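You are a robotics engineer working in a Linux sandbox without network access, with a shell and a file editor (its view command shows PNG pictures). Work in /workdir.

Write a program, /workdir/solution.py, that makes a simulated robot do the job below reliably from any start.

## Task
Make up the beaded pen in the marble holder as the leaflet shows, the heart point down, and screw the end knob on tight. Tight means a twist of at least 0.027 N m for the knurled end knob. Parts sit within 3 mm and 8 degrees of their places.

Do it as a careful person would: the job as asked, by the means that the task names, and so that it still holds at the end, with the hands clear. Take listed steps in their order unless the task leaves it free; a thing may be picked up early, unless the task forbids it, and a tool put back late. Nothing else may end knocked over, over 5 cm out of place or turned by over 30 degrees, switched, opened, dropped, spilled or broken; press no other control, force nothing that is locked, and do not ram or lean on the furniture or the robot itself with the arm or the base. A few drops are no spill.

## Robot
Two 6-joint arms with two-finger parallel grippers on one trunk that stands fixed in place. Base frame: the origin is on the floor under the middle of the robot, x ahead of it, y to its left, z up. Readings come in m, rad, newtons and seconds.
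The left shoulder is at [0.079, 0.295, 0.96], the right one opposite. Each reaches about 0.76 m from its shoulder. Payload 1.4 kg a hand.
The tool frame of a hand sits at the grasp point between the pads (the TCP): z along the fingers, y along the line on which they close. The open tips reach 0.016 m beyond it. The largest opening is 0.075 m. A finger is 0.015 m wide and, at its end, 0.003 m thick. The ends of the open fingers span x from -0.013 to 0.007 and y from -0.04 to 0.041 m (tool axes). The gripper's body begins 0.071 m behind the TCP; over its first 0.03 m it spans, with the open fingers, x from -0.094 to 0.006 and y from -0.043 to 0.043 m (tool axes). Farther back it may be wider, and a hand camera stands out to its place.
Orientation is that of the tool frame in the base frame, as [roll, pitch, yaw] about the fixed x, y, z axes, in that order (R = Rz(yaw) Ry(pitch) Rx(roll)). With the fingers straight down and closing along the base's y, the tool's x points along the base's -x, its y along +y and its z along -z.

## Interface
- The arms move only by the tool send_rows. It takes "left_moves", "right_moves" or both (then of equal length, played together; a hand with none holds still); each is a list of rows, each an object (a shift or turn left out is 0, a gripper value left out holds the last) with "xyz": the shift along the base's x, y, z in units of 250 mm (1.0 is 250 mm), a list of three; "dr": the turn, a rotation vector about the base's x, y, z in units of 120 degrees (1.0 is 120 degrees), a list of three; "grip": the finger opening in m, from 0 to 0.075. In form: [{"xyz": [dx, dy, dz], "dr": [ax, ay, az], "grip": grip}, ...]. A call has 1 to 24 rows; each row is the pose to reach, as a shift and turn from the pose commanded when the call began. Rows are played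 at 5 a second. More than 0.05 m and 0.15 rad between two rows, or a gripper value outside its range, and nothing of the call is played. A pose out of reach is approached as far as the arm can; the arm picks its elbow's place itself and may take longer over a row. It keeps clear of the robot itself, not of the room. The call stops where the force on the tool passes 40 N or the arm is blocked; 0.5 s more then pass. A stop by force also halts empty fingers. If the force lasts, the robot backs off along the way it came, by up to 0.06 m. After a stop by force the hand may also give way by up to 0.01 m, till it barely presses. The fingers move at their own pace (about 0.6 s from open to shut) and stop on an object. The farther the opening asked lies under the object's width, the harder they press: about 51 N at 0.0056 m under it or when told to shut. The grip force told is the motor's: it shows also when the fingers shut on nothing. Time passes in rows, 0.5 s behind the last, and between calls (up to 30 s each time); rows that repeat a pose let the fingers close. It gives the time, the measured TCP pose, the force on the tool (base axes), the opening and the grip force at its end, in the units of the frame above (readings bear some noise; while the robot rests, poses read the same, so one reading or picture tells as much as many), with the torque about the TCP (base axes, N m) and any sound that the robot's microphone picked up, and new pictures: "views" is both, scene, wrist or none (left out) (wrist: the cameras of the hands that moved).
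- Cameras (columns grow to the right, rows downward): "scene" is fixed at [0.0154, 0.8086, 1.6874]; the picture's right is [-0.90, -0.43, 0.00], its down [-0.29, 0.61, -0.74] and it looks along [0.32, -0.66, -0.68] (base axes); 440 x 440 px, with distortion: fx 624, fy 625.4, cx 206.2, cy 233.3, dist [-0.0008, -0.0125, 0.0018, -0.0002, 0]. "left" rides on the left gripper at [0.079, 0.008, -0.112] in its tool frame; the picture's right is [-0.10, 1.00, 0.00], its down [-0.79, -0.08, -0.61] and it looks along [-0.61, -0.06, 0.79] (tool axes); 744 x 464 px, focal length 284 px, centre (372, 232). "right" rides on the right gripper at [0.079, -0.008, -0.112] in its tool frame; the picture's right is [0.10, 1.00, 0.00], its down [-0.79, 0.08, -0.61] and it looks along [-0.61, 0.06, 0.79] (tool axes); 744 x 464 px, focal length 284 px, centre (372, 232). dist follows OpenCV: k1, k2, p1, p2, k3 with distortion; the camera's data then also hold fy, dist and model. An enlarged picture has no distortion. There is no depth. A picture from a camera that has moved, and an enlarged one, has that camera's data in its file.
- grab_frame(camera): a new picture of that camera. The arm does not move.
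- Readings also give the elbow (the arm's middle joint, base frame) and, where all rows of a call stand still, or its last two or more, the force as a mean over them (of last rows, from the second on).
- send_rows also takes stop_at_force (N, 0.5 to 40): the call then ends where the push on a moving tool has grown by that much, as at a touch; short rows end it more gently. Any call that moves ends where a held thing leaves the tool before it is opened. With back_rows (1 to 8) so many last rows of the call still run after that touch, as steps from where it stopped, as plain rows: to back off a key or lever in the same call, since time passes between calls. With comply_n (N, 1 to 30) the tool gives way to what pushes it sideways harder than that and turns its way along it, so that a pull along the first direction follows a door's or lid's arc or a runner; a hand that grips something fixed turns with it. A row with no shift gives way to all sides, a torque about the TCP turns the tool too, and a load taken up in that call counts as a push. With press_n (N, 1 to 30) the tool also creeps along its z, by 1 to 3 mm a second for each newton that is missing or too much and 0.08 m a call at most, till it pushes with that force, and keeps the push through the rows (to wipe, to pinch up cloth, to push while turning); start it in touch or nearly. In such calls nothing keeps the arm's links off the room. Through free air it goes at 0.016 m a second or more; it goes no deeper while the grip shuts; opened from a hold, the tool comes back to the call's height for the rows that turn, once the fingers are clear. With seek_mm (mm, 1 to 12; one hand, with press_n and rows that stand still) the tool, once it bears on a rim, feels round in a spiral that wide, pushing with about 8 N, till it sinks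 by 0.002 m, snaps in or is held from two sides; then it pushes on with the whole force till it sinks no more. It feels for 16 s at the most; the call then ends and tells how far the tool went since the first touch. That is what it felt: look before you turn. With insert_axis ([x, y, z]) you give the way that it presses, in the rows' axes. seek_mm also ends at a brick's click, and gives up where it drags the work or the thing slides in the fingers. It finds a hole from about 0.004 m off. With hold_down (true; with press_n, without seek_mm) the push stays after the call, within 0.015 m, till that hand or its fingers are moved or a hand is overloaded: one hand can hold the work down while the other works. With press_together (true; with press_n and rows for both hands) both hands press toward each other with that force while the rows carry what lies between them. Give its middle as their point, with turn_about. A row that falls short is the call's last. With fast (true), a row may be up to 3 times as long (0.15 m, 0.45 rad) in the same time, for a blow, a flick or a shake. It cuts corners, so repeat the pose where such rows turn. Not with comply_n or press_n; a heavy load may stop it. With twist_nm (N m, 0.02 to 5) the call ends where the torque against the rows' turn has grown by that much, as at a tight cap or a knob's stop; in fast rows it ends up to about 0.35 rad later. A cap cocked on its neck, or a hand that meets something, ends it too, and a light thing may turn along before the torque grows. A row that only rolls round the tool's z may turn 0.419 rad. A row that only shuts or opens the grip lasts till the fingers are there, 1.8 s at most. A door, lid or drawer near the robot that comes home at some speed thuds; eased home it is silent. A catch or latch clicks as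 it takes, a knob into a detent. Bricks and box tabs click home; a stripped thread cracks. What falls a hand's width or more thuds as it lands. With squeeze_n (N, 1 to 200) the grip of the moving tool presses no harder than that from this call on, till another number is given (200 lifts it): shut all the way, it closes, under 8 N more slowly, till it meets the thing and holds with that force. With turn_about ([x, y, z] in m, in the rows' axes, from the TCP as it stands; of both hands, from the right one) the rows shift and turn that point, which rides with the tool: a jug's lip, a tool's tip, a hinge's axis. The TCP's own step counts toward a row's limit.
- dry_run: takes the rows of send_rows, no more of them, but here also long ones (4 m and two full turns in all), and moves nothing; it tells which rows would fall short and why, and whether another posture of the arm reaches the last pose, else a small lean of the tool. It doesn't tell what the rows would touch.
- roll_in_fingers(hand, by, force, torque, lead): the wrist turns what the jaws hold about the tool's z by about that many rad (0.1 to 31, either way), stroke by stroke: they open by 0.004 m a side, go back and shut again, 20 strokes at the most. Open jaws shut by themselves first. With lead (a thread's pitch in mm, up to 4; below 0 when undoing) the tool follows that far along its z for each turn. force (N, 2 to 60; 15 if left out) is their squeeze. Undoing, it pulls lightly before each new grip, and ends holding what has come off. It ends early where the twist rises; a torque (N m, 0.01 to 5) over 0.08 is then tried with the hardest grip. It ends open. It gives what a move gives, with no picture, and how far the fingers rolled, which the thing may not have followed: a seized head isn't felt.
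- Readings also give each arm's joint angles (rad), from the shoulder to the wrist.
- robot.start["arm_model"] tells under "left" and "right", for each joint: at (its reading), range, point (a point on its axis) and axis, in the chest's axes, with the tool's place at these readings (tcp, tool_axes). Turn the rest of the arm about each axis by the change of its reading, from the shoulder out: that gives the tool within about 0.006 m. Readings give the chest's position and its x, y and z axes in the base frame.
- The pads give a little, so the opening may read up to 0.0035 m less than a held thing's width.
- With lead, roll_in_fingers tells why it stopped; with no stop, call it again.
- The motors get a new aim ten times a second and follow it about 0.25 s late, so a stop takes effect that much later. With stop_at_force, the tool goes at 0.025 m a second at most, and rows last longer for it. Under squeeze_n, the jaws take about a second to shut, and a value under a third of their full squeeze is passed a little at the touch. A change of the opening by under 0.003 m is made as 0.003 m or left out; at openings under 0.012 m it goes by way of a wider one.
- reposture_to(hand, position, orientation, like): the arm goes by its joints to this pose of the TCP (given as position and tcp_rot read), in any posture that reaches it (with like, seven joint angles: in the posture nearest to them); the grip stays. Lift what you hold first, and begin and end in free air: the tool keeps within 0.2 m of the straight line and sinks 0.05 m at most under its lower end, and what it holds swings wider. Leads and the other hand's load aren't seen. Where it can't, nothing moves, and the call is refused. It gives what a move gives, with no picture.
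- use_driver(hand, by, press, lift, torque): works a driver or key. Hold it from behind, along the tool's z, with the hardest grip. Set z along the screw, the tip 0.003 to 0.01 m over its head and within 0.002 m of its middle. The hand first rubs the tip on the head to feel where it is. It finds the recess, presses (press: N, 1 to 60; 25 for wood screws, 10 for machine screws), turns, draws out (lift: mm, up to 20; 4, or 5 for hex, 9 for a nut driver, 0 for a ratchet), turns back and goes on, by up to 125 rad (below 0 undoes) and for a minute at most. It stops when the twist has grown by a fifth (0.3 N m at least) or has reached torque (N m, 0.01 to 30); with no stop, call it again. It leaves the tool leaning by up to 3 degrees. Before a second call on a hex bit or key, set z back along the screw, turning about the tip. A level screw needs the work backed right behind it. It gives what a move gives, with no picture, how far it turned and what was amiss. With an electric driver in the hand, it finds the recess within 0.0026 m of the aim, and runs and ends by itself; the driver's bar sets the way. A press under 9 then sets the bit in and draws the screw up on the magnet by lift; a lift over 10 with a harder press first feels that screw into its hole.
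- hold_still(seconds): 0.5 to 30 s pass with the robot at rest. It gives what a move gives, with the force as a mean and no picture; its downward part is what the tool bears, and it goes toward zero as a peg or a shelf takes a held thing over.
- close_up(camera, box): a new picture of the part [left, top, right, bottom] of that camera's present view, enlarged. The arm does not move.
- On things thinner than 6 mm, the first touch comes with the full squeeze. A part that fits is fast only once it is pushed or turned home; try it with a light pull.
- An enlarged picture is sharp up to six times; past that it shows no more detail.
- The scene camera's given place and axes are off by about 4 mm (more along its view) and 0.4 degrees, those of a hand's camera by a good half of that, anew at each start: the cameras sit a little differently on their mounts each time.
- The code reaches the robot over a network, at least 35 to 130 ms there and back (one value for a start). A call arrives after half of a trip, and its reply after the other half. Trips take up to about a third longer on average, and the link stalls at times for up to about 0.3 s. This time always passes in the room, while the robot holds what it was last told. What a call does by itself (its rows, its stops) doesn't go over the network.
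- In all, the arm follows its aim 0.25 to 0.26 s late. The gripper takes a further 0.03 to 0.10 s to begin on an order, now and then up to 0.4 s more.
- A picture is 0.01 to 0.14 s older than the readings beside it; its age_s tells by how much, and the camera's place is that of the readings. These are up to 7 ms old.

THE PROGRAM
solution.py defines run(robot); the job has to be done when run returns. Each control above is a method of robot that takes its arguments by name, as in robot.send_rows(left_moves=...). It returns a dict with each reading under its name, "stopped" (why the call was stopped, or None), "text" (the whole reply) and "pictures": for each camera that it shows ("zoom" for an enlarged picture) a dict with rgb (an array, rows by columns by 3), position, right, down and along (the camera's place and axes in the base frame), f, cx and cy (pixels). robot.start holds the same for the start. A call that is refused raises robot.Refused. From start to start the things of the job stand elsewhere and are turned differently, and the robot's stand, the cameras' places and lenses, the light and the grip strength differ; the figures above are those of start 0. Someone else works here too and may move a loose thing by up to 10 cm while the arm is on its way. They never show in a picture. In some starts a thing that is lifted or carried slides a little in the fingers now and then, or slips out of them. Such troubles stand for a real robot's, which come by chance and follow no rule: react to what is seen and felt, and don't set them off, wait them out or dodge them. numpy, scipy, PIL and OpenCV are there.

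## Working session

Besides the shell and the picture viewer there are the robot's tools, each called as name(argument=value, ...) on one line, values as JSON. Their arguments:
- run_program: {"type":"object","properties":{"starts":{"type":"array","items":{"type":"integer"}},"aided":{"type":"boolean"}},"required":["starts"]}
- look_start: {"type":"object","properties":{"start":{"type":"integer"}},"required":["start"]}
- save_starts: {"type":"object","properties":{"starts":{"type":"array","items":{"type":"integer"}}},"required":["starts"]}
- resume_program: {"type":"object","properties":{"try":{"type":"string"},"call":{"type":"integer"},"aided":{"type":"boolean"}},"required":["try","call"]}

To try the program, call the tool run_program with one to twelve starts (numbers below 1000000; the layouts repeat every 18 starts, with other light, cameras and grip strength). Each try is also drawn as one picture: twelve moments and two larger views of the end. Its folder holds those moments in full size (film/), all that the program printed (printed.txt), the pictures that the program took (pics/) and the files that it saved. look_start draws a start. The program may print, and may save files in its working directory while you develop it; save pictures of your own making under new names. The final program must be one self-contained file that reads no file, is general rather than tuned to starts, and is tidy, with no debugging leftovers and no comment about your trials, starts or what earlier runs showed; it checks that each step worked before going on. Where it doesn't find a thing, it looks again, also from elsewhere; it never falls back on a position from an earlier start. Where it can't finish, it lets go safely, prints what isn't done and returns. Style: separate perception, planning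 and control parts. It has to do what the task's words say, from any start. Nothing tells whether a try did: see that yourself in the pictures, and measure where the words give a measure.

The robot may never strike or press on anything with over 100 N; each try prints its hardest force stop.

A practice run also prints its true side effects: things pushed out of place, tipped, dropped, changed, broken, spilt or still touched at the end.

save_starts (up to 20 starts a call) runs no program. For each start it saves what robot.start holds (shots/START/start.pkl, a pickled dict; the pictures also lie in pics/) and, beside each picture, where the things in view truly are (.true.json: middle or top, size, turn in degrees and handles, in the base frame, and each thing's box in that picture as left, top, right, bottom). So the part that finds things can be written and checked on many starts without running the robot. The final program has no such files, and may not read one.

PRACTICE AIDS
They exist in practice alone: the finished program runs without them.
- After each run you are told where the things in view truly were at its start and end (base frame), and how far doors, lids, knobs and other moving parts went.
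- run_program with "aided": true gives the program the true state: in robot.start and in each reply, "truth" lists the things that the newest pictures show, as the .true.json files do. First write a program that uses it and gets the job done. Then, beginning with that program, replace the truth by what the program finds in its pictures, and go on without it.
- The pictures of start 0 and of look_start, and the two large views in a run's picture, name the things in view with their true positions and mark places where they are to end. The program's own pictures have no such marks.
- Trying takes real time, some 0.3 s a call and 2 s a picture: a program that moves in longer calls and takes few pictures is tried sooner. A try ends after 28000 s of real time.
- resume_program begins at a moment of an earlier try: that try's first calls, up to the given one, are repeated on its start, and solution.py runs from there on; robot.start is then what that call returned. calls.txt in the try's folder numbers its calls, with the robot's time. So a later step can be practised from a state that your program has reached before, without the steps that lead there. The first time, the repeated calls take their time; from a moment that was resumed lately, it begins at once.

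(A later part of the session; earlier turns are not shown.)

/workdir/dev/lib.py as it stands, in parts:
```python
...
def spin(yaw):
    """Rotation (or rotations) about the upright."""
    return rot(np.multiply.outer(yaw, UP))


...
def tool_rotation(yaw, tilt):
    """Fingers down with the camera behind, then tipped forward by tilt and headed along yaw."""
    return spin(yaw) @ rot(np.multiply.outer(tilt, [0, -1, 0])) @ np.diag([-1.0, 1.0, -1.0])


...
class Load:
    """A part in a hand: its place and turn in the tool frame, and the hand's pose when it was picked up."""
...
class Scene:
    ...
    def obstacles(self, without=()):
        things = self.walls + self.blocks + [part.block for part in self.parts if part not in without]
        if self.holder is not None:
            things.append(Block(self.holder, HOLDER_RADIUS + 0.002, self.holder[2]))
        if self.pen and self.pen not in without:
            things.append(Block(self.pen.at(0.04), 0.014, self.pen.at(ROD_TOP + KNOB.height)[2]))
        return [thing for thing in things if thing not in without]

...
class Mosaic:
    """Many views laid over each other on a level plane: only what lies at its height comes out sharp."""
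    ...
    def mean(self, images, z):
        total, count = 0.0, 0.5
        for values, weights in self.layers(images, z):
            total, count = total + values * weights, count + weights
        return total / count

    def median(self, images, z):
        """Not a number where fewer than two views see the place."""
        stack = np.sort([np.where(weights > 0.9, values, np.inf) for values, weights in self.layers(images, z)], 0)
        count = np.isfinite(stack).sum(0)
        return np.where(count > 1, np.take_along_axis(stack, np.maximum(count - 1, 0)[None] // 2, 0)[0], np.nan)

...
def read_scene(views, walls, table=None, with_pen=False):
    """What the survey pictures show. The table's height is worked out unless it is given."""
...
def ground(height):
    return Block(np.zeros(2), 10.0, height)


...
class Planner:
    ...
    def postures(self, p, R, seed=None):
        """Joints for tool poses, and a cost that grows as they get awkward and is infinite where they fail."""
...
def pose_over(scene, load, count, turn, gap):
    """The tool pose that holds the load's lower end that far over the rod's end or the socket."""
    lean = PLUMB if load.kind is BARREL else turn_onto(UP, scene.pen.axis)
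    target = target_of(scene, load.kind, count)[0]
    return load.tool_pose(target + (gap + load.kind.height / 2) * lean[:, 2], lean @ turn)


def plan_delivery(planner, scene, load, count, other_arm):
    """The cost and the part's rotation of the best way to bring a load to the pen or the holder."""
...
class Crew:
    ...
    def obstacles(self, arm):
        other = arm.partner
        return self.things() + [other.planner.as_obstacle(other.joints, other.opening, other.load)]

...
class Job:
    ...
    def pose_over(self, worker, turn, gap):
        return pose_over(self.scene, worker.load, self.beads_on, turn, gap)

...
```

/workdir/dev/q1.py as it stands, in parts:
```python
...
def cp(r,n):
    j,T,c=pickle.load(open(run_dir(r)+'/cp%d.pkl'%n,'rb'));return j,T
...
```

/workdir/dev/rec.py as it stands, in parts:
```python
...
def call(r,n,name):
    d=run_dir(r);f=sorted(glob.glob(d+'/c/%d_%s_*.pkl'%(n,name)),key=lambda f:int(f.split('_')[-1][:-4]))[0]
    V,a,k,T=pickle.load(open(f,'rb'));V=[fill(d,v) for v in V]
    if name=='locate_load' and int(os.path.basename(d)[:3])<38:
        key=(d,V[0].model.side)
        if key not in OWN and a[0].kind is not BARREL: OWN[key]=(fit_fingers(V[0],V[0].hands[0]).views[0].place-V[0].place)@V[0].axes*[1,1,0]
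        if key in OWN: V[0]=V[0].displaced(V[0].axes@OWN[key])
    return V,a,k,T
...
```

```bash
cd /workdir/dev && echo $PYTHONPATH && export OMP_NUM_THREADS=1 && cat > /tmp/q.py <<'E'
from q1 import *
for r,n in (('50.215',197),('50.215',344),('50.215',493),('50.233',63)):
    try: j,T=cp(r,n)
    except Exception as e: print(e);continue
    s=j.scene;P=j.crew.planners
    print(r,n,mm(s.holder),np.degrees(s.socket_yaw),[len(p.shunned) for p in P])
    # barrel delivery cost as function of hold tilt for both arms
    for pl,other in (P,P[::-1]):
        row=[]
        for tilt in BARREL.tilts:
            cs=[]
            for g in BARREL.grips:
                Rt=tool_rotation(np.radians(g[0]),np.radians(tilt))
                load=Load(BARREL,np.array([0.001,0,0.007])-g[2]*UP@Rt,Rt.T,g[1],Rt)
                cs.append(plan_delivery(pl,s,load,0,other.parked_obstacle)[0])
            row.append('%d:%s'%(tilt,'%.2f'%min(cs)))
        print('  ',pl.mirror,' '.join(row))
print(BARREL.grips)
E
PYTHONPATH=.:$PYTHONPATH python3 /tmp/q.py; ls ../runs/050_start233/*.pkl
```

```text
50.215 197 [291.6 188.6 780.2] -5.000000000000001 [1, 1]
   1.0 60:0.71 65:inf 70:inf
   -1.0 60:inf 65:inf 70:inf
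50.215 344 [291.3 187.7 780.2] -7.0 [2, 2]
   1.0 60:1.10 65:inf 70:inf
   -1.0 60:inf 65:inf 70:inf
50.215 493 [291.4 187.7 779.3] -5.000000000000001 [3, 3]
   1.0 60:0.68 65:inf 70:inf
   -1.0 60:0.23 65:0.21 70:0.58
50.233 63 [290.3 187.8 779.9] -6.000000000000002 [0, 0]
   1.0 60:0.83 65:inf 70:inf
   -1.0 60:0.23 65:0.21 70:0.43
((0, 0.0115, -0.031, 0.0), (30, 0.01, -0.031, 0.0), (60, 0.0115, -0.031, 0.0), (90, 0.01, -0.031, 0.0), (120, 0.0115, -0.031, 0.0), (150, 0.01, -0.031, 0.0), (180, 0.0115, -0.031, 0.0), (210, 0.01, -0.031, 0.0), (240, 0.0115, -0.031, 0.0), (270, 0.01, -0.031, 0.0), (300, 0.0115, -0.031, 0.0), (330, 0.01, -0.031, 0.0))
../runs/050_start233/cp110.pkl
../runs/050_start233/cp140.pkl
../runs/050_start233/cp169.pkl
../runs/050_start233/cp198.pkl
../runs/050_start233/cp220.pkl
../runs/050_start233/cp264.pkl
../runs/050_start233/cp314.pkl
../runs/050_start233/cp329.pkl
../runs/050_start233/cp371.pkl
../runs/050_start233/cp398.pkl
../runs/050_start233/cp428.pkl
../runs/050_start233/cp450.pkl
../runs/050_start233/cp480.pkl
../runs/050_start233/cp495.pkl
../runs/050_start233/cp532.pkl
../runs/050_start233/cp63.pkl
../runs/050_start233/sends.pkl
```

```bash
cd /workdir/dev && export OMP_NUM_THREADS=1 && cat > /tmp/q.py <<'E'
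from q1 import *
for r,n in (('50.215',63),('50.215',197),('50.215',344),('50.215',493),('50.233',63)):
    j,T=cp(r,n)
    s=j.scene;P=j.crew.planners
    print(r,n,mm(s.holder),np.degrees(s.socket_yaw),[len(p.shunned) for p in P])
    obs=s.obstacles(without=(s.pen,)) + SURROUNDINGS + [ground(s.table), P[0].parked_obstacle]
    def nm(b): return (type(b).__name__,mm(np.atleast_2d(b.corners).mean(0)[:2]).astype(int).tolist(),int(mm(b.top-s.table)),mm(np.ptp(np.atleast_2d(b.corners),axis=0)[:2]).astype(int).tolist()) if isinstance(b,Block) else type(b).__name__
    pl=P[1]
    g=BARREL.grips[0]
    Rt=tool_rotation(np.radians(g[0]),np.radians(65))
    load=Load(BARREL,np.array([0.001,0,0.007])-g[2]*UP@Rt,Rt.T,g[1],Rt)
    turns = spin(s.socket_yaw + np.arange(6) * np.pi / 3)
    p,R=pose_over(s,load,0,turns,np.array([FIRST_HOVER,0,-INSERTION])[:,None,None])
    q,st=pl.postures(p,R)
    for k in range(6):
        if np.isfinite(st[:,k].max()):
            gaps=[pl.gap(q[:,k],[b],0.024).min() for b in obs]
            o=np.argsort(gaps)[:3]
            print('   ',k,round(st[:,k].max(),2),[(round(1000*gaps[i],1),nm(obs[i])) for i in o])
    print('   tall',[nm(b) for b in s.blocks if b.top>s.table+0.025])
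print({k:(np.round(v.get('middle',v.get('top')),3).tolist() if isinstance(v,dict) else v) for k,v in T.items()})
E
PYTHONPATH=.:$PYTHONPATH python3 /tmp/q.py
```

```text
50.215 63 [291.1 188.3 781.2] -6.000000000000002 [0, 0]
    0 0.32 [(np.float64(-35.9), ('Block', [0, 0], 165, [310, 1400])), (np.float64(-25.7), 'OtherArm'), (np.float64(4.4), ('Block', [312, 117], 82, [81, 70]))]
    1 0.0 [(np.float64(-9.2), ('Block', [312, 117], 82, [81, 70])), (np.float64(12.1), ('Block', [291, 188], 46, [0, 0])), (np.float64(16.8), ('Block', [0, 0], 165, [310, 1400]))]
    2 0.08 [(np.float64(-8.5), ('Block', [312, 117], 82, [81, 70])), (np.float64(3.6), ('Block', [356, 34], 18, [0, 0])), (np.float64(12.2), ('Block', [291, 188], 46, [0, 0]))]
   tall [('Block', [198, 464], 82, [64, 68]), ('Block', [269, -186], 82, [101, 167]), ('Block', [312, 117], 82, [81, 70]), ('Block', [371, -258], 82, [98, 88]), ('Block', [506, 497], 82, [99, 156]), ('Block', [648, 514], 82, [141, 82])]
50.215 197 [291.6 188.6 780.2] -5.000000000000001 [1, 1]
    0 0.31 [(np.float64(-35.5), ('Block', [0, 0], 165, [310, 1400])), (np.float64(-23.8), 'OtherArm'), (np.float64(8.1), ('Block', [309, 105], 82, [86, 84]))]
    1 0.0 [(np.float64(-9.6), ('Block', [309, 105], 82, [86, 84])), (np.float64(12.1), ('Block', [291, 188], 45, [0, 0])), (np.float64(17.1), ('Block', [0, 0], 165, [310, 1400]))]
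    2 0.1 [(np.float64(-11.1), ('Block', [309, 105], 82, [86, 84])), (np.float64(3.3), ('Block', [358, 34], 18, [0, 0])), (np.float64(12.2), ('Block', [291, 188], 45, [0, 0]))]
   tall [('Block', [265, -180], 82, [85, 133]), ('Block', [309, 105], 82, [86, 84]), ('Block', [354, -261], 82, [52, 86]), ('Block', [490, 460], 82, [147, 239])]
50.215 344 [291.3 187.7 780.2] -7.0 [2, 2]
    0 0.33 [(np.float64(-35.5), ('Block', [0, 0], 165, [310, 1400])), (np.float64(-26.6), 'OtherArm'), (np.float64(-0.9), ('Block', [199, 251], 82, [77, 82]))]
    1 0.0 [(np.float64(-9.6), ('Block', [309, 107], 82, [80, 75])), (np.float64(12.1), ('Block', [291, 187], 45, [0, 0])), (np.float64(14.5), ('Block', [0, 0], 165, [310, 1400]))]
    2 0.07 [(np.float64(-14.5), ('Block', [309, 107], 82, [80, 75])), (np.float64(2.1), ('Block', [358, 34], 18, [0, 0])), (np.float64(12.2), ('Block', [291, 187], 45, [0, 0]))]
   tall [('Block', [199, 251], 82, [77, 82]), ('Block', [266, -190], 82, [97, 156]), ('Block', [309, 107], 82, [80, 75]), ('Block', [328, -262], 36, [5, 51]), ('Block', [393, -227], 82, [47, 28]), ('Block', [511, 492], 82, [102, 165])]
50.215 493 [291.4 187.7 779.3] -5.000000000000001 [3, 3]
    0 0.31 [(np.float64(-35.7), ('Block', [0, 0], 165, [310, 1400])), (np.float64(-23.3), 'OtherArm'), (np.float64(12.2), ('Block', [291, 187], 44, [0, 0]))]
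    1 0.0 [(np.float64(12.1), ('Block', [291, 187], 44, [0, 0])), (np.float64(16.2), ('Block', [0, 0], 165, [310, 1400])), (np.float64(20.3), ('Block', [0, 0], 0, [0, 0]))]
    2 0.1 [(np.float64(2.0), ('Block', [358, 34], 18, [0, 0])), (np.float64(12.2), ('Block', [291, 187], 44, [0, 0])), (np.float64(18.2), ('Block', [0, 0], 0, [0, 0]))]
   tall [('Block', [266, -189], 82, [90, 150]), ('Block', [365, -258], 82, [129, 140]), ('Block', [512, 492], 82, [99, 163])]
50.233 63 [290.3 187.8 779.9] -6.000000000000002 [0, 0]
    0 0.32 [(np.float64(-33.3), ('Block', [0, 0], 165, [310, 1400])), (np.float64(-26.4), 'OtherArm'), (np.float64(12.2), ('Block', [290, 187], 44, [0, 0]))]
    1 0.0 [(np.float64(12.1), ('Block', [290, 187], 44, [0, 0])), (np.float64(15.4), ('Block', [0, 0], 165, [310, 1400])), (np.float64(22.3), ('Block', [0, 0], 0, [0, 0]))]
    2 0.08 [(np.float64(4.4), ('Block', [356, 34], 18, [0, 0])), (np.float64(12.2), ('Block', [290, 187], 44, [0, 0])), (np.float64(20.3), ('Block', [0, 0], 0, [0, 0]))]
   tall [('Block', [327, -278], 36, [0, 52]), ('Block', [388, -237], 82, [45, 24])]
{'bead board': [{'name': 'bead board', 'centre': [0.385, -0.11, 0.748], 'size': [0.136, 0.1, 0.017], 'yaw': -90.0, 'tilt': 0, 'foot_top_z': [0.74, 0.757]}], 'purple bead': [{'name': 'purple bead', 'centre': [0.471, 0.081, 0.747], 'size': [0.016, 0.016, 0.014], 'yaw': -162.0, 'tilt': 0, 'foot_top_z': [0.74, 0.754]}], 'knurled end knob': [{'name': 'knurled end knob', 'centre': [0.312, -0.04, 0.748], 'size': [0.014, 0.014, 0.016], 'yaw': -97.0, 'tilt': 0, 'foot_top_z': [0.74, 0.756]}], 'pen barrel': [{'name': 'pen barrel', 'centre': [0.394, 0.198, 0.761], 'size': [0.01, 0.012, 0.158], 'yaw': 79.0, 'tilt': 90, 'foot_top_z': [0.756, 0.766]}], 'washi dispenser': [{'name': 'washi dispenser',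 'centre': [0.387, -0.27, 0.78], 'size': [0.11, 0.105, 0.08], 'yaw': -90.0, 'tilt': 0, 'foot_top_z': [0.74, 0.82]}], 'gold spacer': [{'name': 'gold spacer', 'centre': [0.383, -0.009, 0.744], 'size': [0.014, 0.014, 0.008], 'yaw': 177.0, 'tilt': 0, 'foot_top_z': [0.74, 0.748]}, {'name': 'gold spacer', 'centre': [0.474, 0.043, 0.744], 'size': [0.014, 0.014, 0.008], 'yaw': 79.0, 'tilt': 0, 'foot_top_z': [0.74, 0.748]}], 'heart bead': [{'name': 'heart bead', 'centre': [0.296, 0.1, 0.75], 'size': [0.026, 0.011, 0.02], 'yaw': 163.0, 'tilt': 0, 'foot_top_z': [0.74, 0.76]}], 'marble pen holder': [{'name': 'marble pen holder', 'centre': [0.303, 0.189, 0.762], 'size': [0.08, 0.08, 0.044], 'yaw': -5.0, 'tilt': 0, 'foot_top_z': [0.74, 0.784]}], 'leaflet': [{'name': 'leaflet', 'centre': [0.604, 0.04, 0.883], 'size': [0.42, 0.145, 0.287], 'yaw': -90.0, 'tilt': 0, 'foot_top_z': [0.74, 1.027]}], 'green bead': [{'name': 'green bead', 'centre': [0.369, 0.036, 0.747], 'size': [0.016, 0.016, 0.014], 'yaw': -107.0, 'tilt': 0, 'foot_top_z': [0.74, 0.754]}], 'pen rest': [{'name': 'pen rest', 'centre': [0.4, 0.226, 0.75], 'size': [0.08, 0.036, 0.02], 'yaw': -101.0, 'tilt': 0, 'foot_top_z': [0.74, 0.76]}], 'roll rest': [{'name': 'roll rest', 'centre': [0.355, -0.6, 0.745], 'size': [0.095, 0.044, 0.011], 'yaw': -90.0, 'tilt': 0, 'foot_top_z': [0.74, 0.751]}, {'name': 'roll rest', 'centre': [0.445, -0.6, 0.745], 'size': [0.095, 0.044, 0.011], 'yaw': -90.0, 'tilt': 0, 'foot_top_z': [0.74, 0.751]}], 'green washi roll': [{'name': 'green washi roll', 'centre': [0.354, -0.628, 0.767], 'size': [0.038, 0.038, 0.015], 'yaw': 0.0, 'tilt': 90, 'foot_top_z': [0.747, 0.787]}], 'pink washi roll': [{'name': 'pink washi roll', 'centre': [0.444, -0.573, 0.767], 'size': [0.038, 0.038, 0.015], 'yaw': 0.0, 'tilt': 90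, 'foot_top_z': [0.747, 0.787]}], 'purple washi roll': [{'name': 'purple washi roll', 'centre': [0.354, -0.573, 0.767], 'size': [0.038, 0.038, 0.015], 'yaw': 0.0, 'tilt': 90, 'foot_top_z': [0.747, 0.787]}]}
```

```bash
cd /workdir && cat src/32_survey.py
```

```text
# =============================================================================
# Perception: what stands where on the table
# =============================================================================

CELL = 0.002
GRID = np.stack(np.meshgrid(np.arange(0.16, 0.80, CELL), np.arange(-0.46, 0.56, CELL), indexing="ij"), -1)
TABLE_HEIGHTS = np.arange(0.70, 0.785, 0.007)


def cell_of(points):
    """Index of the grid's cell at each place."""
    cells = np.round((points[..., :2] - GRID[0, 0]) / CELL).astype(int).clip(0, np.array(GRID.shape[:2]) - 1)
    return cells[..., 0], cells[..., 1]


def uncovered(view, solids=()):
    """Mask of the picture without what the hands, their loads and the given point sets cover."""
    mask = np.ones(view.size[::-1], np.uint8)
    hands = [p + piece @ R.T for p, R, opening in view.hands for piece in hand_pieces(opening)]
    loads = [(part.points[:, None] + box_points(0.012, 0.012, -0.006, 0.006)).reshape(-1, 3) for part in view.loads]
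    for points in hands + loads + list(solids):
        points = points[view.depth(points) > 0.005]
        if len(points) > 2:
            corners = np.round(view.project(points)).clip(-4000, 4000).astype(np.int32)
            cv2.fillConvexPoly(mask, cv2.convexHull(corners), 0)
    return cv2.erode(mask, np.ones((7, 7))).astype(np.float32)


def overhead(view, image, z):
    """An image of the view, laid out on the grid as if all it shows lay at height z."""
    to_world = np.column_stack([[0, CELL, 0], [CELL, 0, 0], np.r_[GRID[0, 0], z] - view.place])
    lens = np.array([[view.f, 0, view.centre[0] - 0.5], [0, view.f, view.centre[1] - 0.5], [0, 0, 1]])
    return cv2.warpPerspective(image, lens @ view.axes.T @ to_world, GRID.shape[1::-1],
                               flags=cv2.INTER_LINEAR | cv2.WARP_INVERSE_MAP)


class Mosaic:
    """Many views laid over each other on a level plane: only what lies at its height comes out sharp."""

    def __init__(self, views, solids=()):
        self.views = views
        self.masks = [uncovered(view, solids) * (view.ray(np.dstack(np.indices(view.size[::-1])[::-1]))[..., 2] < -0.1)
                      for view in views]

    def layers(self, images, z):
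        for view, image, mask in zip(self.views, images, self.masks):
            yield overhead(view, image, z), overhead(view, mask, z)

    def mean(self, images, z):
        total, count = 0.0, 0.5
        for values, weights in self.layers(images, z):
            total, count = total + values * weights, count + weights
        return total / count

    def median(self, images, z):
        """Not a number where fewer than two views see the place."""
        stack = np.sort([np.where(weights > 0.9, values, np.inf) for values, weights in self.layers(images, z)], 0)
        count = np.isfinite(stack).sum(0)
        return np.where(count > 1, np.take_along_axis(stack, np.maximum(count - 1, 0)[None] // 2, 0)[0], np.nan)

    def colour(self, name, z):
        return self.mean([likeness(view, name) for view in self.views], z)


def blur(image, metres):
    return cv2.GaussianBlur(image, None, metres / CELL)


def peaks(responses, heights, least, apart=0.012):
    """Places where a stack of grid images has its local maxima, strongest first, as (strength, point)."""
    responses = np.array(responses)
    best = responses.max(0)
    cells = np.argwhere((best == ndimage.maximum_filter(best, int(2 * apart / CELL))) & (best > least))
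    found = [(float(best[i, j]), np.r_[GRID[i, j], heights[responses[:, i, j].argmax()]]) for i, j in cells]
    return sorted(found, key=lambda peak: -peak[0])


def balance_white(mosaic):
    """Take the table, which fills most of what lies under the hands, as grey."""
    for model in {view.model for view in mosaic.views}:
        samples = []
        for view, mask in zip(mosaic.views, mosaic.masks):
            if view.model is model:
                rows, columns = np.nonzero(mask[::8, ::8])
                places = view.at_height(8 * np.column_stack([columns, rows]), TABLE_HEIGHTS.mean())
                central = (np.abs(places[:, 0] - 0.47) < 0.11) & (np.abs(places[:, 1] - 0.05) < 0.25)
                samples.append(chroma(cv2.blur(view.rgb, (5, 5))[::8, ::8][rows, columns][central]))
        samples = np.vstack(samples)
        model.white = np.median(samples, 0)
        for radius in (0.12, 0.06, 0.04):
            model.white = np.median(samples[norm(samples - model.white) < radius], 0)
    for view in mosaic.views:
        view.update()


def find_blobs(mosaic, colour, heights, least=0.07):
    """Bead-sized spots of a colour."""
    layers = [mosaic.colour(colour, z) for z in heights]
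    return peaks([blur(layer, 0.004) - blur(layer, 0.011) for layer in layers], heights, least)


def find_sockets(mosaic, heights):
    """Small dark spots in the middle of an even, pale disc."""
    images = [np.log(view.rgb.mean(2, dtype=np.float32) + 10) for view in mosaic.views]
    images = [image - np.median(image) for image in images]
    radii = CELL * norm(np.dstack(np.indices((31, 31))) - 15.0)
    ring = ((radii > 0.011) & (radii < 0.030)).astype(np.float32)
    ring /= ring.sum()
    responses = []
    for z in heights:
        layer = mosaic.mean(images, z)
        around = cv2.filter2D(layer, -1, ring)
        uneven = np.sqrt(np.maximum(cv2.filter2D(layer ** 2, -1, ring) - around ** 2, 0))
        responses.append(around - blur(layer, 0.002) - 2 * uneven + 0.5 * np.minimum(around, 0))
    return peaks(responses, heights, 0.05, apart=0.04)


def find_pink_bars(mosaic, heights):
    """Places and headings of pink bars as long as the barrel's body, most likely first."""
    angles = np.radians(np.arange(0, 180, 10))
    offsets = CELL * (np.dstack(np.indices((51, 51))) - 25.0)
    best, turned = [], []
    for z in heights:
        layer, responses = mosaic.colour("pink", z), []
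        for angle in angles:
            along, across = (np.abs(offsets @ level(a)[:2]) for a in (angle, angle + np.pi / 2))
            bar = (along < 0.035) & (across < 0.005)
            around = (along < 0.048) & (across < 0.016) & ~((along < 0.036) & (across < 0.008))
            kernel = bar / bar.sum() - 1.5 * around / around.sum()
            responses.append(cv2.filter2D(layer, -1, kernel.astype(np.float32)))
        best.append(np.max(responses, 0))
        turned.append(angles[np.argmax(responses, 0)])
    return [(strength, point, turned[np.argmin(np.abs(heights - point[2]))][cell_of(point)])
            for strength, point in peaks(best, heights, 0.12, apart=0.04)]


def find_leaflets(cloud):
    """The leaning planes on which most of the high features lie."""
    points = cloud[(cloud[:, 2] > TABLE_HEIGHTS[-1]) & (norm(cloud[:, :2]) < 1.1)]
    random, walls = np.random.default_rng(0), []
    while len(points) >= 25 and len(walls) < 3:
        a, b, c = points[random.integers(len(points), size=(3, 1500))]
        normals = unit(np.cross(b - a, c - a))
        normals *= -np.sign(np.sum(normals[:, :2] * a[:, :2], 1, keepdims=True))
        near = np.abs(points @ normals.T - np.sum(normals * a, 1)) < 0.003
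        votes = near.sum(0) * (normals[:, 2] > 0.15) * (normals[:, 2] < 0.6)
        if votes.max() < 25:
            break
        inliers = points[near[:, votes.argmax()]]
        middle = inliers.mean(0)
        normal = np.linalg.svd(inliers - middle, full_matrices=False)[2][2]
        normal *= np.sign(normal[2])
        along = unit(np.cross(normal, UP))
        low, high = np.percentile((inliers - middle) @ along, [1, 99])
        if high - low > 0.08 and np.ptp(inliers[:, 2]) > 0.05:
            walls.append(Wall(middle + (low + high) / 2 * along, normal, (high - low) / 2 + 0.05))
        points = points[np.abs((points - middle) @ normal) > 0.012]
    return walls


def patches(mask, least_area):
    """A mask for each connected patch of a mask."""
    labels, count = ndimage.label(mask)
    sizes = np.bincount(labels.ravel())[1:] * CELL ** 2
    return [labels == k + 1 for k in range(count) if sizes[k] > least_area]


def footprint(points):
    """The smallest rectangle round level points: middle, heading of its long side, and size."""
    middle, size, angle = cv2.minAreaRect((points[:, :2] * 1000).astype(np.float32))
    return np.array(middle) / 1000, np.radians(angle + 90 * (size[1] > size[0])), np.sort(size)[::-1] / 1000


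def without_specks(mask, metres):
    cells = int(metres / CELL) | 1
    return cv2.morphologyEx(mask.astype(np.uint8), cv2.MORPH_OPEN,
                            cv2.getStructuringElement(cv2.MORPH_ELLIPSE, (cells, cells))) > 0


def map_table(mosaic, table, walls):
    """Mask of the bare table on the grid, and blocks for the wooden and the tall things on it."""
    tints = np.array([chroma(cv2.blur(view.rgb, (3, 3))) - view.model.white for view in mosaic.views], np.float32)
    brightness = [view.rgb.max(2).astype(np.float32) for view in mosaic.views]

    def tint_at(z):
        """The two chroma layers, and where they are seen and show the table's grey."""
        layers = [mosaic.median(np.ascontiguousarray(tints[..., k]), z) for k in (0, 1)]
        smooth = [blur(np.nan_to_num(layer), 0.002) for layer in layers]
        return *smooth, np.isfinite(layers[0]), (np.hypot(*smooth) < 0.055) & (mosaic.median(brightness, z) < 235)

    warm, yellow, seen, grey = tint_at(table + 0.005)
    cells = np.dstack([GRID, np.full(GRID.shape[:2], table)])
    before_walls = np.all([seen] + [wall.gap(cells) > 0 for wall in walls], 0)
    bare = without_specks(before_walls & grey, 0.010)
    labels, _ = ndimage.label(bare)
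    bare = labels == np.bincount(labels[bare]).argmax()
    on_table = np.zeros(bare.shape, np.uint8)
    cv2.fillConvexPoly(on_table, cv2.convexHull(np.argwhere(bare)[:, ::-1].astype(np.int32)), 1)
    on_table = (cv2.erode(on_table, np.ones((5, 5))) > 0) & before_walls
    wood = on_table & (yellow > 0.2) & (warm > 0.1)
    blocks = []
    for patch in patches(without_specks(wood, 0.006), 0.0006):
        blocks += wooden_blocks(mosaic.views, GRID[patch], table)
    pale = on_table & ~bare & ~ndimage.binary_dilation(wood, iterations=3)
    pale &= ~without_specks(tint_at(table + 0.022)[3], 0.010)       # less the table that its height hides
    for patch in patches(without_specks(pale, 0.040), 0.003):
        rim = ndimage.binary_dilation(patch, iterations=10) & ~ndimage.binary_dilation(patch, iterations=5)
        if np.mean(on_table[rim] | ~before_walls[rim]) < 0.75:      # floor that shows beyond the table's edge
            continue
        blocks += pale_blocks(mosaic, GRID[patch], table)
    return bare, blocks


def pale_blocks(mosaic, points, table):
    """The pieces of the tape dispenser if the patch has its size and its blade, else a block as high as all of it."""
    middle, yaw, size = footprint(points)
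    if np.abs(size - DISPENSER_SIDE).max() < 0.014:
        pink = ndimage.maximum_filter(mosaic.colour("pink", table + 0.024), 7)
        turns = spin(yaw + np.arange(4) * np.pi / 2)
        blades = [np.mean(pink[cell_of(middle + (DISPENSER_BLADE @ R.T)[:, :2])]) for R in turns]
        if max(blades) > 0.1 + 2 * sorted(blades)[-2]:
            R = turns[np.argmax(blades)]
            return [Block(middle + (corners @ R.T)[:, :2], margin, table + top) for corners, margin, top in DISPENSER]
    return [Block(middle + (box_points(*size, 0, 0)[:4] @ spin(yaw).T)[:, :2], 0.009, table + DISPENSER_HEIGHT)]


def wooden_blocks(views, points, table):
    """The bead board with its pegs if the patch has that shape, else a block as high as the pen rest."""
    middle, yaw, size = footprint(points)
    if size[1] > 0.08:
        fit = fit_outline((("wood", BOARD),), views[::2], np.r_[middle, table], spin(yaw),
                          spread_about(np.eye(3), [0.01, 0.01, 0.002], [0.002, 0.002, 0.05]), slack=0.002)
        if fit.support > 0.4:
            slab, pegs = (fit.p + shape @ fit.R.T for shape in (BOARD[4:], BOARD_PEGS))
            return [Block(slab, 0.0, slab[:, 2].mean())] + [Block(peg, 0.0025, peg[2]) for peg in pegs]
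    corners = box_points(*size, 0, 0)[:4] @ spin(yaw).T
    return [Block(middle + corners[:, :2], 0.0, table + REST_HEIGHT)]


def clear_of(walls, found, by):
    return [item for item in found if all(wall.gap(item[1]) > by for wall in walls)]


def guess_table_height(mosaic, walls):
    """From where the coloured beads come out sharp; some may lie on the board."""
    feet = []
    for kind in (PURPLE, GREEN, HEART):
        blobs = clear_of(walls, find_blobs(mosaic, kind.colour, TABLE_HEIGHTS + kind.height / 2), 0.0)
        feet += [point[2] - kind.height / 2 for _, point in blobs[:1]]
    return float(np.median(feet)) if feet else float(TABLE_HEIGHTS.mean())


def find_holder(mosaic, table, walls, with_pen):
    """The socket's mouth, found by the pink barrel in it or else as a dark spot; and whether the pen is in."""
    if with_pen:
        posts = clear_of(walls, find_blobs(mosaic, "pink", table + HOLDER_HEIGHT + np.array([0.015, 0.03]), 0.25), 0.03)
        if posts:
            return np.r_[posts[0][1][:2], table + HOLDER_HEIGHT], True
    sockets = clear_of(walls, find_sockets(mosaic, table + HOLDER_HEIGHT + np.arange(-0.012, 0.009, 0.004)), 0.035)
    if not sockets:
        raise Setback("the marble holder is not to be seen")
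    return sockets[0][1], False


def sight_parts(mosaic, scene):
    """Where the loose parts seem to lie, the likeliest of each colour first."""
    heights = scene.table + np.arange(0.002, 0.024, 0.005)
    tall = [block for block in scene.blocks if block.top > scene.table + REST_HEIGHT + 0.01]

    def on_table(found):
        found = clear_of(scene.walls, found, 0.0)
        return [item for item in found if norm((item[1] - scene.holder)[:2]) > HOLDER_RADIUS]

    parts = []
    if not scene.pen:
        bars = on_table(find_pink_bars(mosaic, heights[1::3]))
        bars.sort(key=lambda bar: 0.4 * any(block.aside(bar[1]) < 0.01 for block in tall) - bar[0])
        parts += [Part(BARREL, point, spin(yaw) @ rot(ON_SIDE)) for _, point, yaw in bars[:2]]
    for kind, most in ((PURPLE, 2), (GREEN, 2), (HEART, 2), (KNOB, 6)):
        blobs = on_table(find_blobs(mosaic, kind.colour, heights, 0.12))[:most]
        parts += [Part(kind, point) for strength, point in blobs if strength > 0.45 * blobs[0][0]]
    return parts


def read_scene(views, walls, table=None, with_pen=False):
    """What the survey pictures show. The table's height is worked out unless it is given."""
    mosaic = Mosaic(views)
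    if table is None:
        balance_white(mosaic)
    holder, with_pen = find_holder(mosaic, table or guess_table_height(mosaic, walls), walls, with_pen)
    scene = Scene(table or holder[2] - HOLDER_HEIGHT, walls, holder=holder)
    solids = [holder + HOLDER]
    if with_pen:
        scene.pen = standing_pen(holder)
        solids.append(holder + turned_solid([(16, 0), (16, 140)]))
    mosaic = Mosaic(views, solids)
    scene.bare, scene.blocks = map_table(mosaic, scene.table, walls)
    scene.parts = sight_parts(mosaic, scene)
    return scene
```

```bash
cd /workdir/dev && cat rec.py | head -80; cat devrun.py | head -150; ls ../runs/050_start215/v | head -40 | tr '\n' ' '
```

```text
from devrun import *
import glob
def run_dir(r): return '/workdir/runs/%03d_start%s'%(int(r.split('.')[0]),r.split('.')[1]) if '.' in str(r) else glob.glob('/workdir/runs/%03d_*'%int(r))[0]
def fill(d,v):
    for dd in [d]+sorted(glob.glob('/workdir/runs/*_'+d.split('_')[-1]),reverse=True):
        f=dd+'/v/%d.png'%v.n
        if os.path.exists(f) and dd<=d: v.rgb=cv2.imread(f)[...,::-1].copy();return v
def view(r,n):
    d=run_dir(r);v,T=pickle.load(open(d+'/v/%d.pkl'%n,'rb'));return fill(d,v),T
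def call(r,n,name):
    d=run_dir(r);f=sorted(glob.glob(d+'/c/%d_%s_*.pkl'%(n,name)),key=lambda f:int(f.split('_')[-1][:-4]))[0]
    V,a,k,T=pickle.load(open(f,'rb'));V=[fill(d,v) for v in V]
    if name=='locate_load' and int(os.path.basename(d)[:3])<38:
        key=(d,V[0].model.side)
        if key not in OWN and a[0].kind is not BARREL: OWN[key]=(fit_fingers(V[0],V[0].hands[0]).views[0].place-V[0].place)@V[0].axes*[1,1,0]
        if key in OWN: V[0]=V[0].displaced(V[0].axes@OWN[key])
    return V,a,k,T
OWN={}
def calls(r,name):
    return sorted({int(os.path.basename(f).split('_')[0]) for f in glob.glob(run_dir(r)+'/c/*_%s_*.pkl'%name)})
def over(v,items,like=None):
    im=None
    for pieces,p,R in items: im=draw(v,pieces,p,R,im=im,like=like)
    if im is None: im=v.rgb[...,::-1].copy()
    im=up(im);cv2.putText(im,str(v.n),(4,14),0,0.5,(0,255,255));return im
if __name__=='__main__':
    r=sys.argv[1];ims=[]
    for a in sys.argv[2:]:
        n,name=(a.split(':')+['view'])[:2];n=int(n)
        if name=='view': ims.append(over(view(r,n)[0],[]));continue
        if name=='load':
            V,a,k,T=call(r,n,'locate_load');p,V=locate_load(V,*a);ims+=[over(v,[(p.kind.pieces,p.p,p.R)]) for v in V]
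        if name=='pen':
            V,a,k,T=call(r,n,'locate_pen');p,V=locate_pen(V,*a,**k);ims+=[over(v,[(pen_pieces(a[1]),p.p,p.R)]) for v in V]
        if name in('id','re'):
            V,a,k,T=call(r,n,'identify' if name=='id' else 'relocate');p=(identify if name=='id' else relocate)(V,*a) or a[0];ims+=[over(v,[(p.kind.pieces,p.p,p.R)]) for v in (V if name=='id' else V[-1:])]
    sheet(ims,scale=float(os.environ.get('S',1)),cols=int(os.environ.get('C',2)))
"""dev wrapper: logs, saved views, checkpoints"""
from harness import *
import traceback
np.set_printoptions(precision=1,suppress=True,linewidth=200)
LOG=[None];T0=time.time()
def log(*a):
    if LOG[0] is None: LOG[0]=open('log.txt','w')
    print('[%d]'%COUNT[0],*[__import__('re').sub(r'array|np.float64|\.0(?=\D)','',str(round(x,2) if isinstance(x,float) else x)).replace('  ',' ') for x in a],file=LOG[0],flush=True)
def mm(v): return np.round(np.asarray(v,float)*1000,1)
def dg(v): return np.round(np.degrees(v),1)
def keep(v):
    w=copy.copy(v);w.rgb=None;w.cache={};v.n=w.n=COUNT[0]
    os.makedirs('v',exist_ok=True);pickle.dump((w,dict(TRUTH)),open('v/%d.pkl'%COUNT[0],'wb'))
    cv2.imwrite('v/%d.png'%COUNT[0],v.rgb[...,::-1],[cv2.IMWRITE_PNG_COMPRESSION,1])
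def wrap_fn(owner,name,after=None,before=None):
    f=getattr(owner,name)
    @functools.wraps(f)
    def g(*a,**k):
        if before: before(*a,**k)
        r=f(*a,**k)
        if after: after(r,*a,**k)
        return r
    setattr(owner,name,g)
KN={'purple bead':PURPLE,'gold spacer':SPACER,'heart bead':HEART,'green bead':GREEN,'knurled end knob':KNOB,'pen barrel':BARREL}
NK={v.name:k for k,v in KN.items()}
def truth_of(kind,p):
    ts=TRUTH.get(NK[kind.name])
    if not ts: return ''
    t=min(ts,key=lambda t:norm(np.array(t['centre'])-p))
    return 'T-off %s yaw %s tilt %s'%(mm(p-np.array(t['centre'])),t['yaw'],t['tilt'])
def pd(p): return 'None' if p is None else '%s %s ax%s yaw%d %s'%(p.kind.name,mm(p.p),dg(p.axis[:2]) if p.axis[2]>0.9 else 'lying %d/%d'%(dg(heading(p.axis)),dg(np.arcsin(p.axis[2]))),dg(heading(p.R[:,0])),truth_of(p.kind,p.p))
def gd(g):
    R=g.load.picked_with;u=g.load.turn[:,2]
    return '%s yaw%4d tilt%3d lean%3d hold%3d w%4.1f o%2d gz%.1f c%.2f'%(g.planner.model.side[0],np.degrees(heading(np.cross(R[:,1],UP))),np.degrees(np.arctan2(-R[2,0],-R[2,2])),np.degrees(np.arcsin(R[2,1])),np.degrees(np.arctan2(-u[0],-u[2])),g.load.width*1000,g.opening*1000,g.load.offset[2]*1000,g.cost)
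FITS=[];CALLS=[]
def ns(views): return [getattr(v,'n',None) for v in views]
def record(name):
    def b(views,*a,**k):
        FITS.clear();os.makedirs('c',exist_ok=True)
        vs=[]
        for v in views: w=copy.copy(v);w.rgb=None;w.cache={};vs.append(w)
        pickle.dump((vs,a,k,dict(TRUTH)),open('c/%d_%s_%d.pkl'%(COUNT[0],name,len(CALLS)),'wb'));CALLS.append(name)
    return b
def sup(): return np.round(max(FITS,key=lambda f:f.support).supports,2).tolist() if FITS else None
def kind_reduce(k): return (getattr,(sys.modules['lib'].KINDS_,k.name))
class _K: pass
def _kind(name): return [k for k in KN.values() if k.name==name][0]
Kind.__reduce__=lambda k:(_kind,(k.name,))
SENDS=[]
def install():
    def bs(a,aims,grip=(),**o): a._b=(a.motors.copy(),a.joints.copy(),a.aim.copy(),a.lag.state.copy())
    wrap_fn(Arm,'send',lambda r,a,aims,grip=None,**o:SENDS.append((COUNT[0],a.side,*a._b,np.array(aims),a.motors.copy(),a.joints.copy(),grip,o,getattr(a,'_path',None))) or setattr(a,'_path',None),bs)
    wrap_fn(Arm,'follow',None,lambda a,path,free=True,**o:setattr(a,'_path',(np.array(path),free)))
    wrap_fn(Arm,'zoom',lambda v,*a,**k:keep(v));wrap_fn(Arm,'look',lambda v,*a,**k:keep(v))
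    wrap_fn(lib,'fit_outline',lambda f,*a,**k:FITS.append(f))
    wrap_fn(lib,'calibrate',lambda r,*a:log('calib %.2f'%r))
    wrap_fn(lib,'read_scene',lambda s,*a:log('scene table',mm(s.table),'holder',mm(s.holder),'pen',bool(s.pen),'walls',len(s.walls),'blocks',len(s.blocks),[(p.kind.name[:3],*mm(p.p).astype(int).tolist()) for p in s.parts]),record('read_scene'))
    wrap_fn(lib,'identify',lambda p,V,s:log('identify',ns(V),s.kind.name,mm(s.p),'->',pd(p),sup()),record('identify'))
    wrap_fn(lib,'relocate',lambda p,V,s:log(' relocate',ns(V),p and mm(p.p-s.p),pd(p),sup()),record('relocate'))
    wrap_fn(lib,'locate_socket',lambda r,V,g,**k:log(' socket',ns(V),r and (mm(r[0]),mm(r[0]-g),dg(r[1])),[(t['centre'],t['yaw']) for t in TRUTH.get('marble pen holder',[])]),record('locate_socket'))
    wrap_fn(lib,'locate_load',lambda r,V,l:log('  load',ns(V),'off',mm((r[0].p-V[0].tcp)@V[0].tool),pd(r[0]),'F%.2f'%FITS[0].support,np.round([f for f in FITS if f.p is r[0].p][0].supports,2).tolist(),len(FITS),mm(r[1][1].place-V[1].place)),record('locate_load'))
    wrap_fn(lib,'locate_pen',lambda r,V,*a,**k:log('  pen',ns(V),pd(r[0]),sup()),record('locate_pen'))
    wrap_fn(lib,'height_on_pen',lambda r,V,pen,K,e:log('  height',K.name,r and mm(r),'expected',mm(e),sup()),record('height_on_pen'))
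    wrap_fn(Job,'pick',lambda a,j,g,p:log('picked opening',mm(a.opening)),lambda j,g,p:log('PICK',p.kind.name,gd(g)))
    wrap_fn(Arm,'shut',lambda r,a,s:log('  shut',s,mm(a.opening),'at',mm(a.pose[0])))
    wrap_fn(Arm,'pinch',lambda r,a,s:log('  pinch',mm(a.opening),a.grip_force,'at',mm(a.pose[0])))
    wrap_fn(lib,'mend_mount',None,lambda m,V:log('mount',m.side,[(mm((f.views[0].place-v.place)@v.axes),round(f.support,2)) for v in V for f in [fit_fingers(v,v.hands[0])]]))
    wrap_fn(Job,'put_down',None,lambda j,a,pose=None:log('PUT DOWN',pose and mm(pose[0])))
    wrap_fn(Arm,'landing',lambda r,a,p,t:log('  landing miss',mm(r[0]),'wrist',mm((r[1]-a.joints)[WRIST])))
    wrap_fn(Arm,'dip',lambda r,a,by:log('  dip',mm(by),'went',mm(a.model.pose(a._b[1])[0][2]-a.pose[0][2]),mm(a.motors-a._b[0])))
    wrap_fn(Job,'measure',lambda r,j,w:log(' => across, along',mm(r)))
    wrap_fn(Job,'post_watcher',lambda r,c,w,t,l:log(' watcher dist',mm(norm(w.partner.view().place-t)),'elev',90-dg(angle_between(w.partner.view().place-t,UP)),'az diff',dg(wrap(heading(w.partner.view().place-t)-heading(w.view().place-t))),'worker yaw',dg(heading(np.cross(w.pose[1][:,1],UP)))))
    wrap_fn(Screwing,'stroke',lambda r,s,R,sq,**k:log(' stroke',sq,k,r,'yaw',dg(heading(np.cross(s.arm.pose[1][:,1],UP))),[(n[:5],t['yaw'],t['centre'][2]) for n in ('marble pen holder','pen barrel','knurled end knob') for t in TRUTH.get(n,[])]))
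    wrap_fn(Screwing,'plan',lambda r,s:log('SCREW',s.arm.side,dg(heading(np.cross(s.first[:,1],UP))),dg(heading(np.cross(s.last[:,1],UP))),'tilt',dg(np.arccos(-s.first[2,2]))))
    def cp(j,*a):
        log('---- step',j.placed,'real %ds'%(time.time()-T0),'cpu %ds'%time.process_time())
        for V in j.views.values():
            for v in V: v.cache={}
        pickle.dump((j,dict(TRUTH),COUNT[0]),open('cp%d.pkl'%COUNT[0],'wb'))
    wrap_fn(Job,'fetch',None,cp);wrap_fn(Job,'deliver',None,cp)
    wrap_fn(Screwing,'run',None,lambda s:cp(JOB[0]))
    f=Setback.__init__
    def init(e,*a): f(e,*a);log('SETBACK',*a)
    Setback.__init__=init
JOB=[None]
def go(robot,resume=None,setbacks=3):
    lib.MOST_SETBACKS=setbacks
    install();r=attach(robot)
    try:
        if resume:
            j=JOB[0]=restore(resume);j.screwing=getattr(j,'screwing',None) or Screwing(j.crew)
            def once(o,n):
                f=getattr(o,n)
                def g(*a): setattr(o,n,f)
                setattr(o,n,g)
            once(Crew,'withdraw');once(Job,'take_stock')
        else: j=JOB[0]=Job(r)
        j.run()
    except Exception:
        log(traceback.format_exc());print(traceback.format_exc()[-1500:])
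    pickle.dump(SENDS,open('sends.pkl','wb'))
    log('END real %ds'%(time.time()-T0),'cpu %ds'%time.process_time())
1005.pkl 1005.png 1008.pkl 1008.png 1057.pkl 1057.png 1060.pkl 1060.png 1073.pkl 1073.png 1076.pkl 1076.png 1083.pkl 1083.png 1086.pkl 1086.png 11.pkl 11.png 112.pkl 112.png 114.pkl 114.png 119.pkl 119.png 12.pkl 12.png 131.pkl 131.png 133.pkl 133.png 138.pkl 138.png 14.pkl 14.png 15.pkl 15.png 157.pkl 157.png 159.pkl 159.png 
```

```bash
cd /workdir && cat src/55_crew.py; ls dev
```

```text
class Crew:
    """Both arms, as they move and look about among the things on the table."""

    ABOVE_ALL = 0.86        # a floor to keep to while the table is unknown
    ABOVE_PEN = 0.985       # the lowest survey height once the pen may stand anywhere

    def __init__(self, robot):
        self.arms = left, right = Arm(robot, "left"), Arm(robot, "right")
        left.partner, right.partner = right, left
        self.scene = self.walls = None
        self.surveys = 0
        self.random = np.random.default_rng(0)

    @property
    def planners(self):
        return [arm.planner for arm in self.arms]

    def things(self):
        known = self.scene.obstacles() + [ground(self.scene.table)] if self.scene else [ground(self.ABOVE_ALL)]
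        return known + SURROUNDINGS

    def obstacles(self, arm):
        other = arm.partner
        return self.things() + [other.planner.as_obstacle(other.joints, other.opening, other.load)]

    def try_travel(self, arm, goal):
        """Bring an arm to a posture, round all that is in the way. Tells whether there was a route."""
        route = arm.planner.route(arm.joints, goal, self.obstacles(arm), arm.opening, arm.load)
        for joints in route or ():
            arm.swing_to(joints)
        return route is not None

    def travel(self, arm, p, R):
        goal, reached = arm.model.joints_for(p, R)
        if not (reached and self.try_travel(arm, goal)):
            arm.planner.shunned.append(goal)
            raise Setback(f"the {arm.side} arm finds no way to its work")

    def park(self, arm):
        if np.abs(arm.joints - arm.planner.parked).max() > 0.05 and not self.try_travel(arm, arm.planner.parked):
            raise Setback(f"the {arm.side} arm finds no way back")

    def rise(self, arm):
        """Lift a hand straight up till it and its load are clear of everything, or as far as it reaches."""
        p, R = arm.pose
        heights = np.arange(0.0, 0.17, 0.01)
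        joints, reached = arm.model.joints_for(p + heights[:, None] * UP, R, arm.joints)
        reached &= joints[:, ELBOW] > LEAST_BEND
        done = (arm.planner.gap(joints, self.things(), arm.opening, arm.load) > 0.01) | ~np.r_[reached[1:], False]
        if not done[0]:
            arm.shift(heights[done.argmax()] * UP, step=0.012, free=False)

    def withdraw(self):
        """Take both hands out of the work, the nearer to its parking place first."""
        for arm in self.arms:
            if not arm.load and arm.opening < 0.02:
                arm.open(arm.opening + 0.010)
            self.rise(arm)
        for arm in sorted(self.arms, key=lambda arm: norm(arm.joints - arm.planner.parked)):
            self.park(arm)

    def survey(self, with_pen):
        """Map the table afresh; the first pictures also calibrate the arms. Later surveys look from other places."""
        views, self.surveys = [], self.surveys + 1
        for arm in self.arms:
            if not arm.load:
                arm.open(FULL_OPENING)
            stray, fingers = self.random.uniform(-1, 1) * (self.surveys > 1), []
            for joints in arm.planner.survey_postures(self.ABOVE_PEN if with_pen else 0.0, stray):
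                if self.try_travel(arm, joints):
                    views.append(arm.look())
                    if self.walls is None and len(fingers) < 5:
                        fingers.append(arm.zoom(arm.pose[0] + fingertips(arm.opening) @ arm.pose[1].T, 0.012))
            if fingers:
                mend_mount(arm.model, fingers)
            self.park(arm)
        if self.walls is None:
            self.calibrate(views)
        earlier = self.scene
        self.scene = read_scene(views, self.walls, earlier and earlier.table, with_pen)
        self.scene.soundings = earlier.soundings if earlier else []

    def calibrate(self, views):
        matches = match_features(views)
        if len(matches) < 8 or calibrate([arm.model for arm in self.arms], views, matches) > 1.0:
            raise Setback("the pictures do not fit together")
        self.walls = find_leaflets(triangulate_features(views, matches))
        for arm in self.arms:
            arm.planner = Planner(arm.model)

    def inspect(self, points, margin, subject=None):
        """Enlarged pictures of a place from two sides, by one arm."""
        target = np.mean(np.atleast_2d(points), 0)
        screens = self.scene.obstacles(without=self.scene.parts + [subject])
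        for arm in sorted(self.arms, key=lambda arm: norm(arm.planner.base - target) + 0.2 * bool(arm.load)):
            self.park(arm.partner)
            views = []
            while len(views) < 2:
                options = arm.planner.viewpoints(target, arm.joints, [view.place for view in views],
                                                 self.obstacles(arm), screens, arm.opening, arm.load)
                if self.surveys > 1:
                    options = list(self.random.permutation(options[:10]))
                if not any(self.try_travel(arm, joints) for joints in options[:6]):
                    break
                views.append(arm.zoom(points, margin))
            else:
                return views
        raise Setback("no camera can get a close look")

    def watch_posts(self, worker, target, lowest):
        """Set the idle hand's camera to watch from the side, at one place after another.

        lowest is the deepest pose that the worker will take.
        """
        watcher = worker.partner
        sweep = np.array([worker.joints, worker.model.joints_for(*lowest, worker.joints)[0]])
        busy = worker.planner.as_obstacle(sweep, worker.opening, worker.load)
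        screens = self.scene.obstacles(without=self.scene.parts + [self.scene.pen])
        view = View(worker.model, sweep.mean(0), worker.opening)
        options = watcher.planner.watchpoints(target, worker.load.part(view.tcp, view.tool), view, watcher.joints,
                                              self.things() + [busy], screens)
        return (joints for joints in options[:5] if self.try_travel(watcher, joints))
__pycache__
an1.py
an2.py
an3.py
an4.py
an5.py
c1.py
c2.py
data.py
devrun.py
e1.py
e2.py
e45.py
e46.py
e47.py
e48.py
e50.py
e51.py
e52.py
e53.py
e60.py
e61.py
e62.py
e63.py
ed.py
ends.py
exp1.py
f1.py
fit.py
grid.py
harness.py
k1.py
kin.py
l1.py
lag.py
lg.sh
lib.py
lib_032.py
m1.py
mkcal.py
o1.py
o2.py
p1.py
p2.py
p3.py
p4.py
q.py
q1.py
q10.py
q11.py
q12.py
q13.py
q14.py
q15.py
q16.py
q2.py
q3.py
q4.py
q5.py
q6.py
q7.py
q8.py
q9.py
rb.py
rec.py
rect.py
res.sh
s1.py
s2.py
sfm.py
sheet.py
sol_dev.py
sol_probe.py
t1.py
t2.py
t3.py
t4.py
t5.py
t6.py
t7.py
t8.py
t9.py
wrapper.py
xp.py
```

```bash
cd /workdir/dev && export OMP_NUM_THREADS=1 && cat > /tmp/q.py <<'E'
from q1 import *
def pic(r,n):
    V,a,k,T=call(r,n,'read_scene')
    s=read_scene(V,*a,**k)
    solids=[s.holder+HOLDER]
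    M=Mosaic(V,solids)
    ims=[]
    for z in (0.005,0.022):
        rgb=np.dstack([M.median([v.rgb[...,c].astype(np.float32) for v in V],s.table+z) for c in (2,1,0)])
        im=np.nan_to_num(rgb).clip(0,255).astype(np.uint8)
        ims.append(im)
    im=ims[0].copy();im[~s.bare]=(im[~s.bare]*0.5+np.array([0,0,100])).astype(np.uint8)
    for b in s.blocks:
        c=np.atleast_2d(b.corners)[:,:2]
        pts=((c-GRID[0,0])/CELL)[:,::-1].round().astype(np.int32)
        cv2.polylines(im,[pts],True,(0,255,255) if b.top>s.table+0.05 else (255,0,0),1)
    return [ims[0][::-1,::-1],im[::-1,::-1]]
ims=pic('50.215',50)+pic('50.215',326)+pic('50.233',50)
cv2.imwrite('/workdir/a.png',np.vstack([np.hstack(ims[i:i+2]) for i in range(0,len(ims),2)]))
E
PYTHONPATH=.:$PYTHONPATH python3 /tmp/q.py
```

```text
(no output)
```

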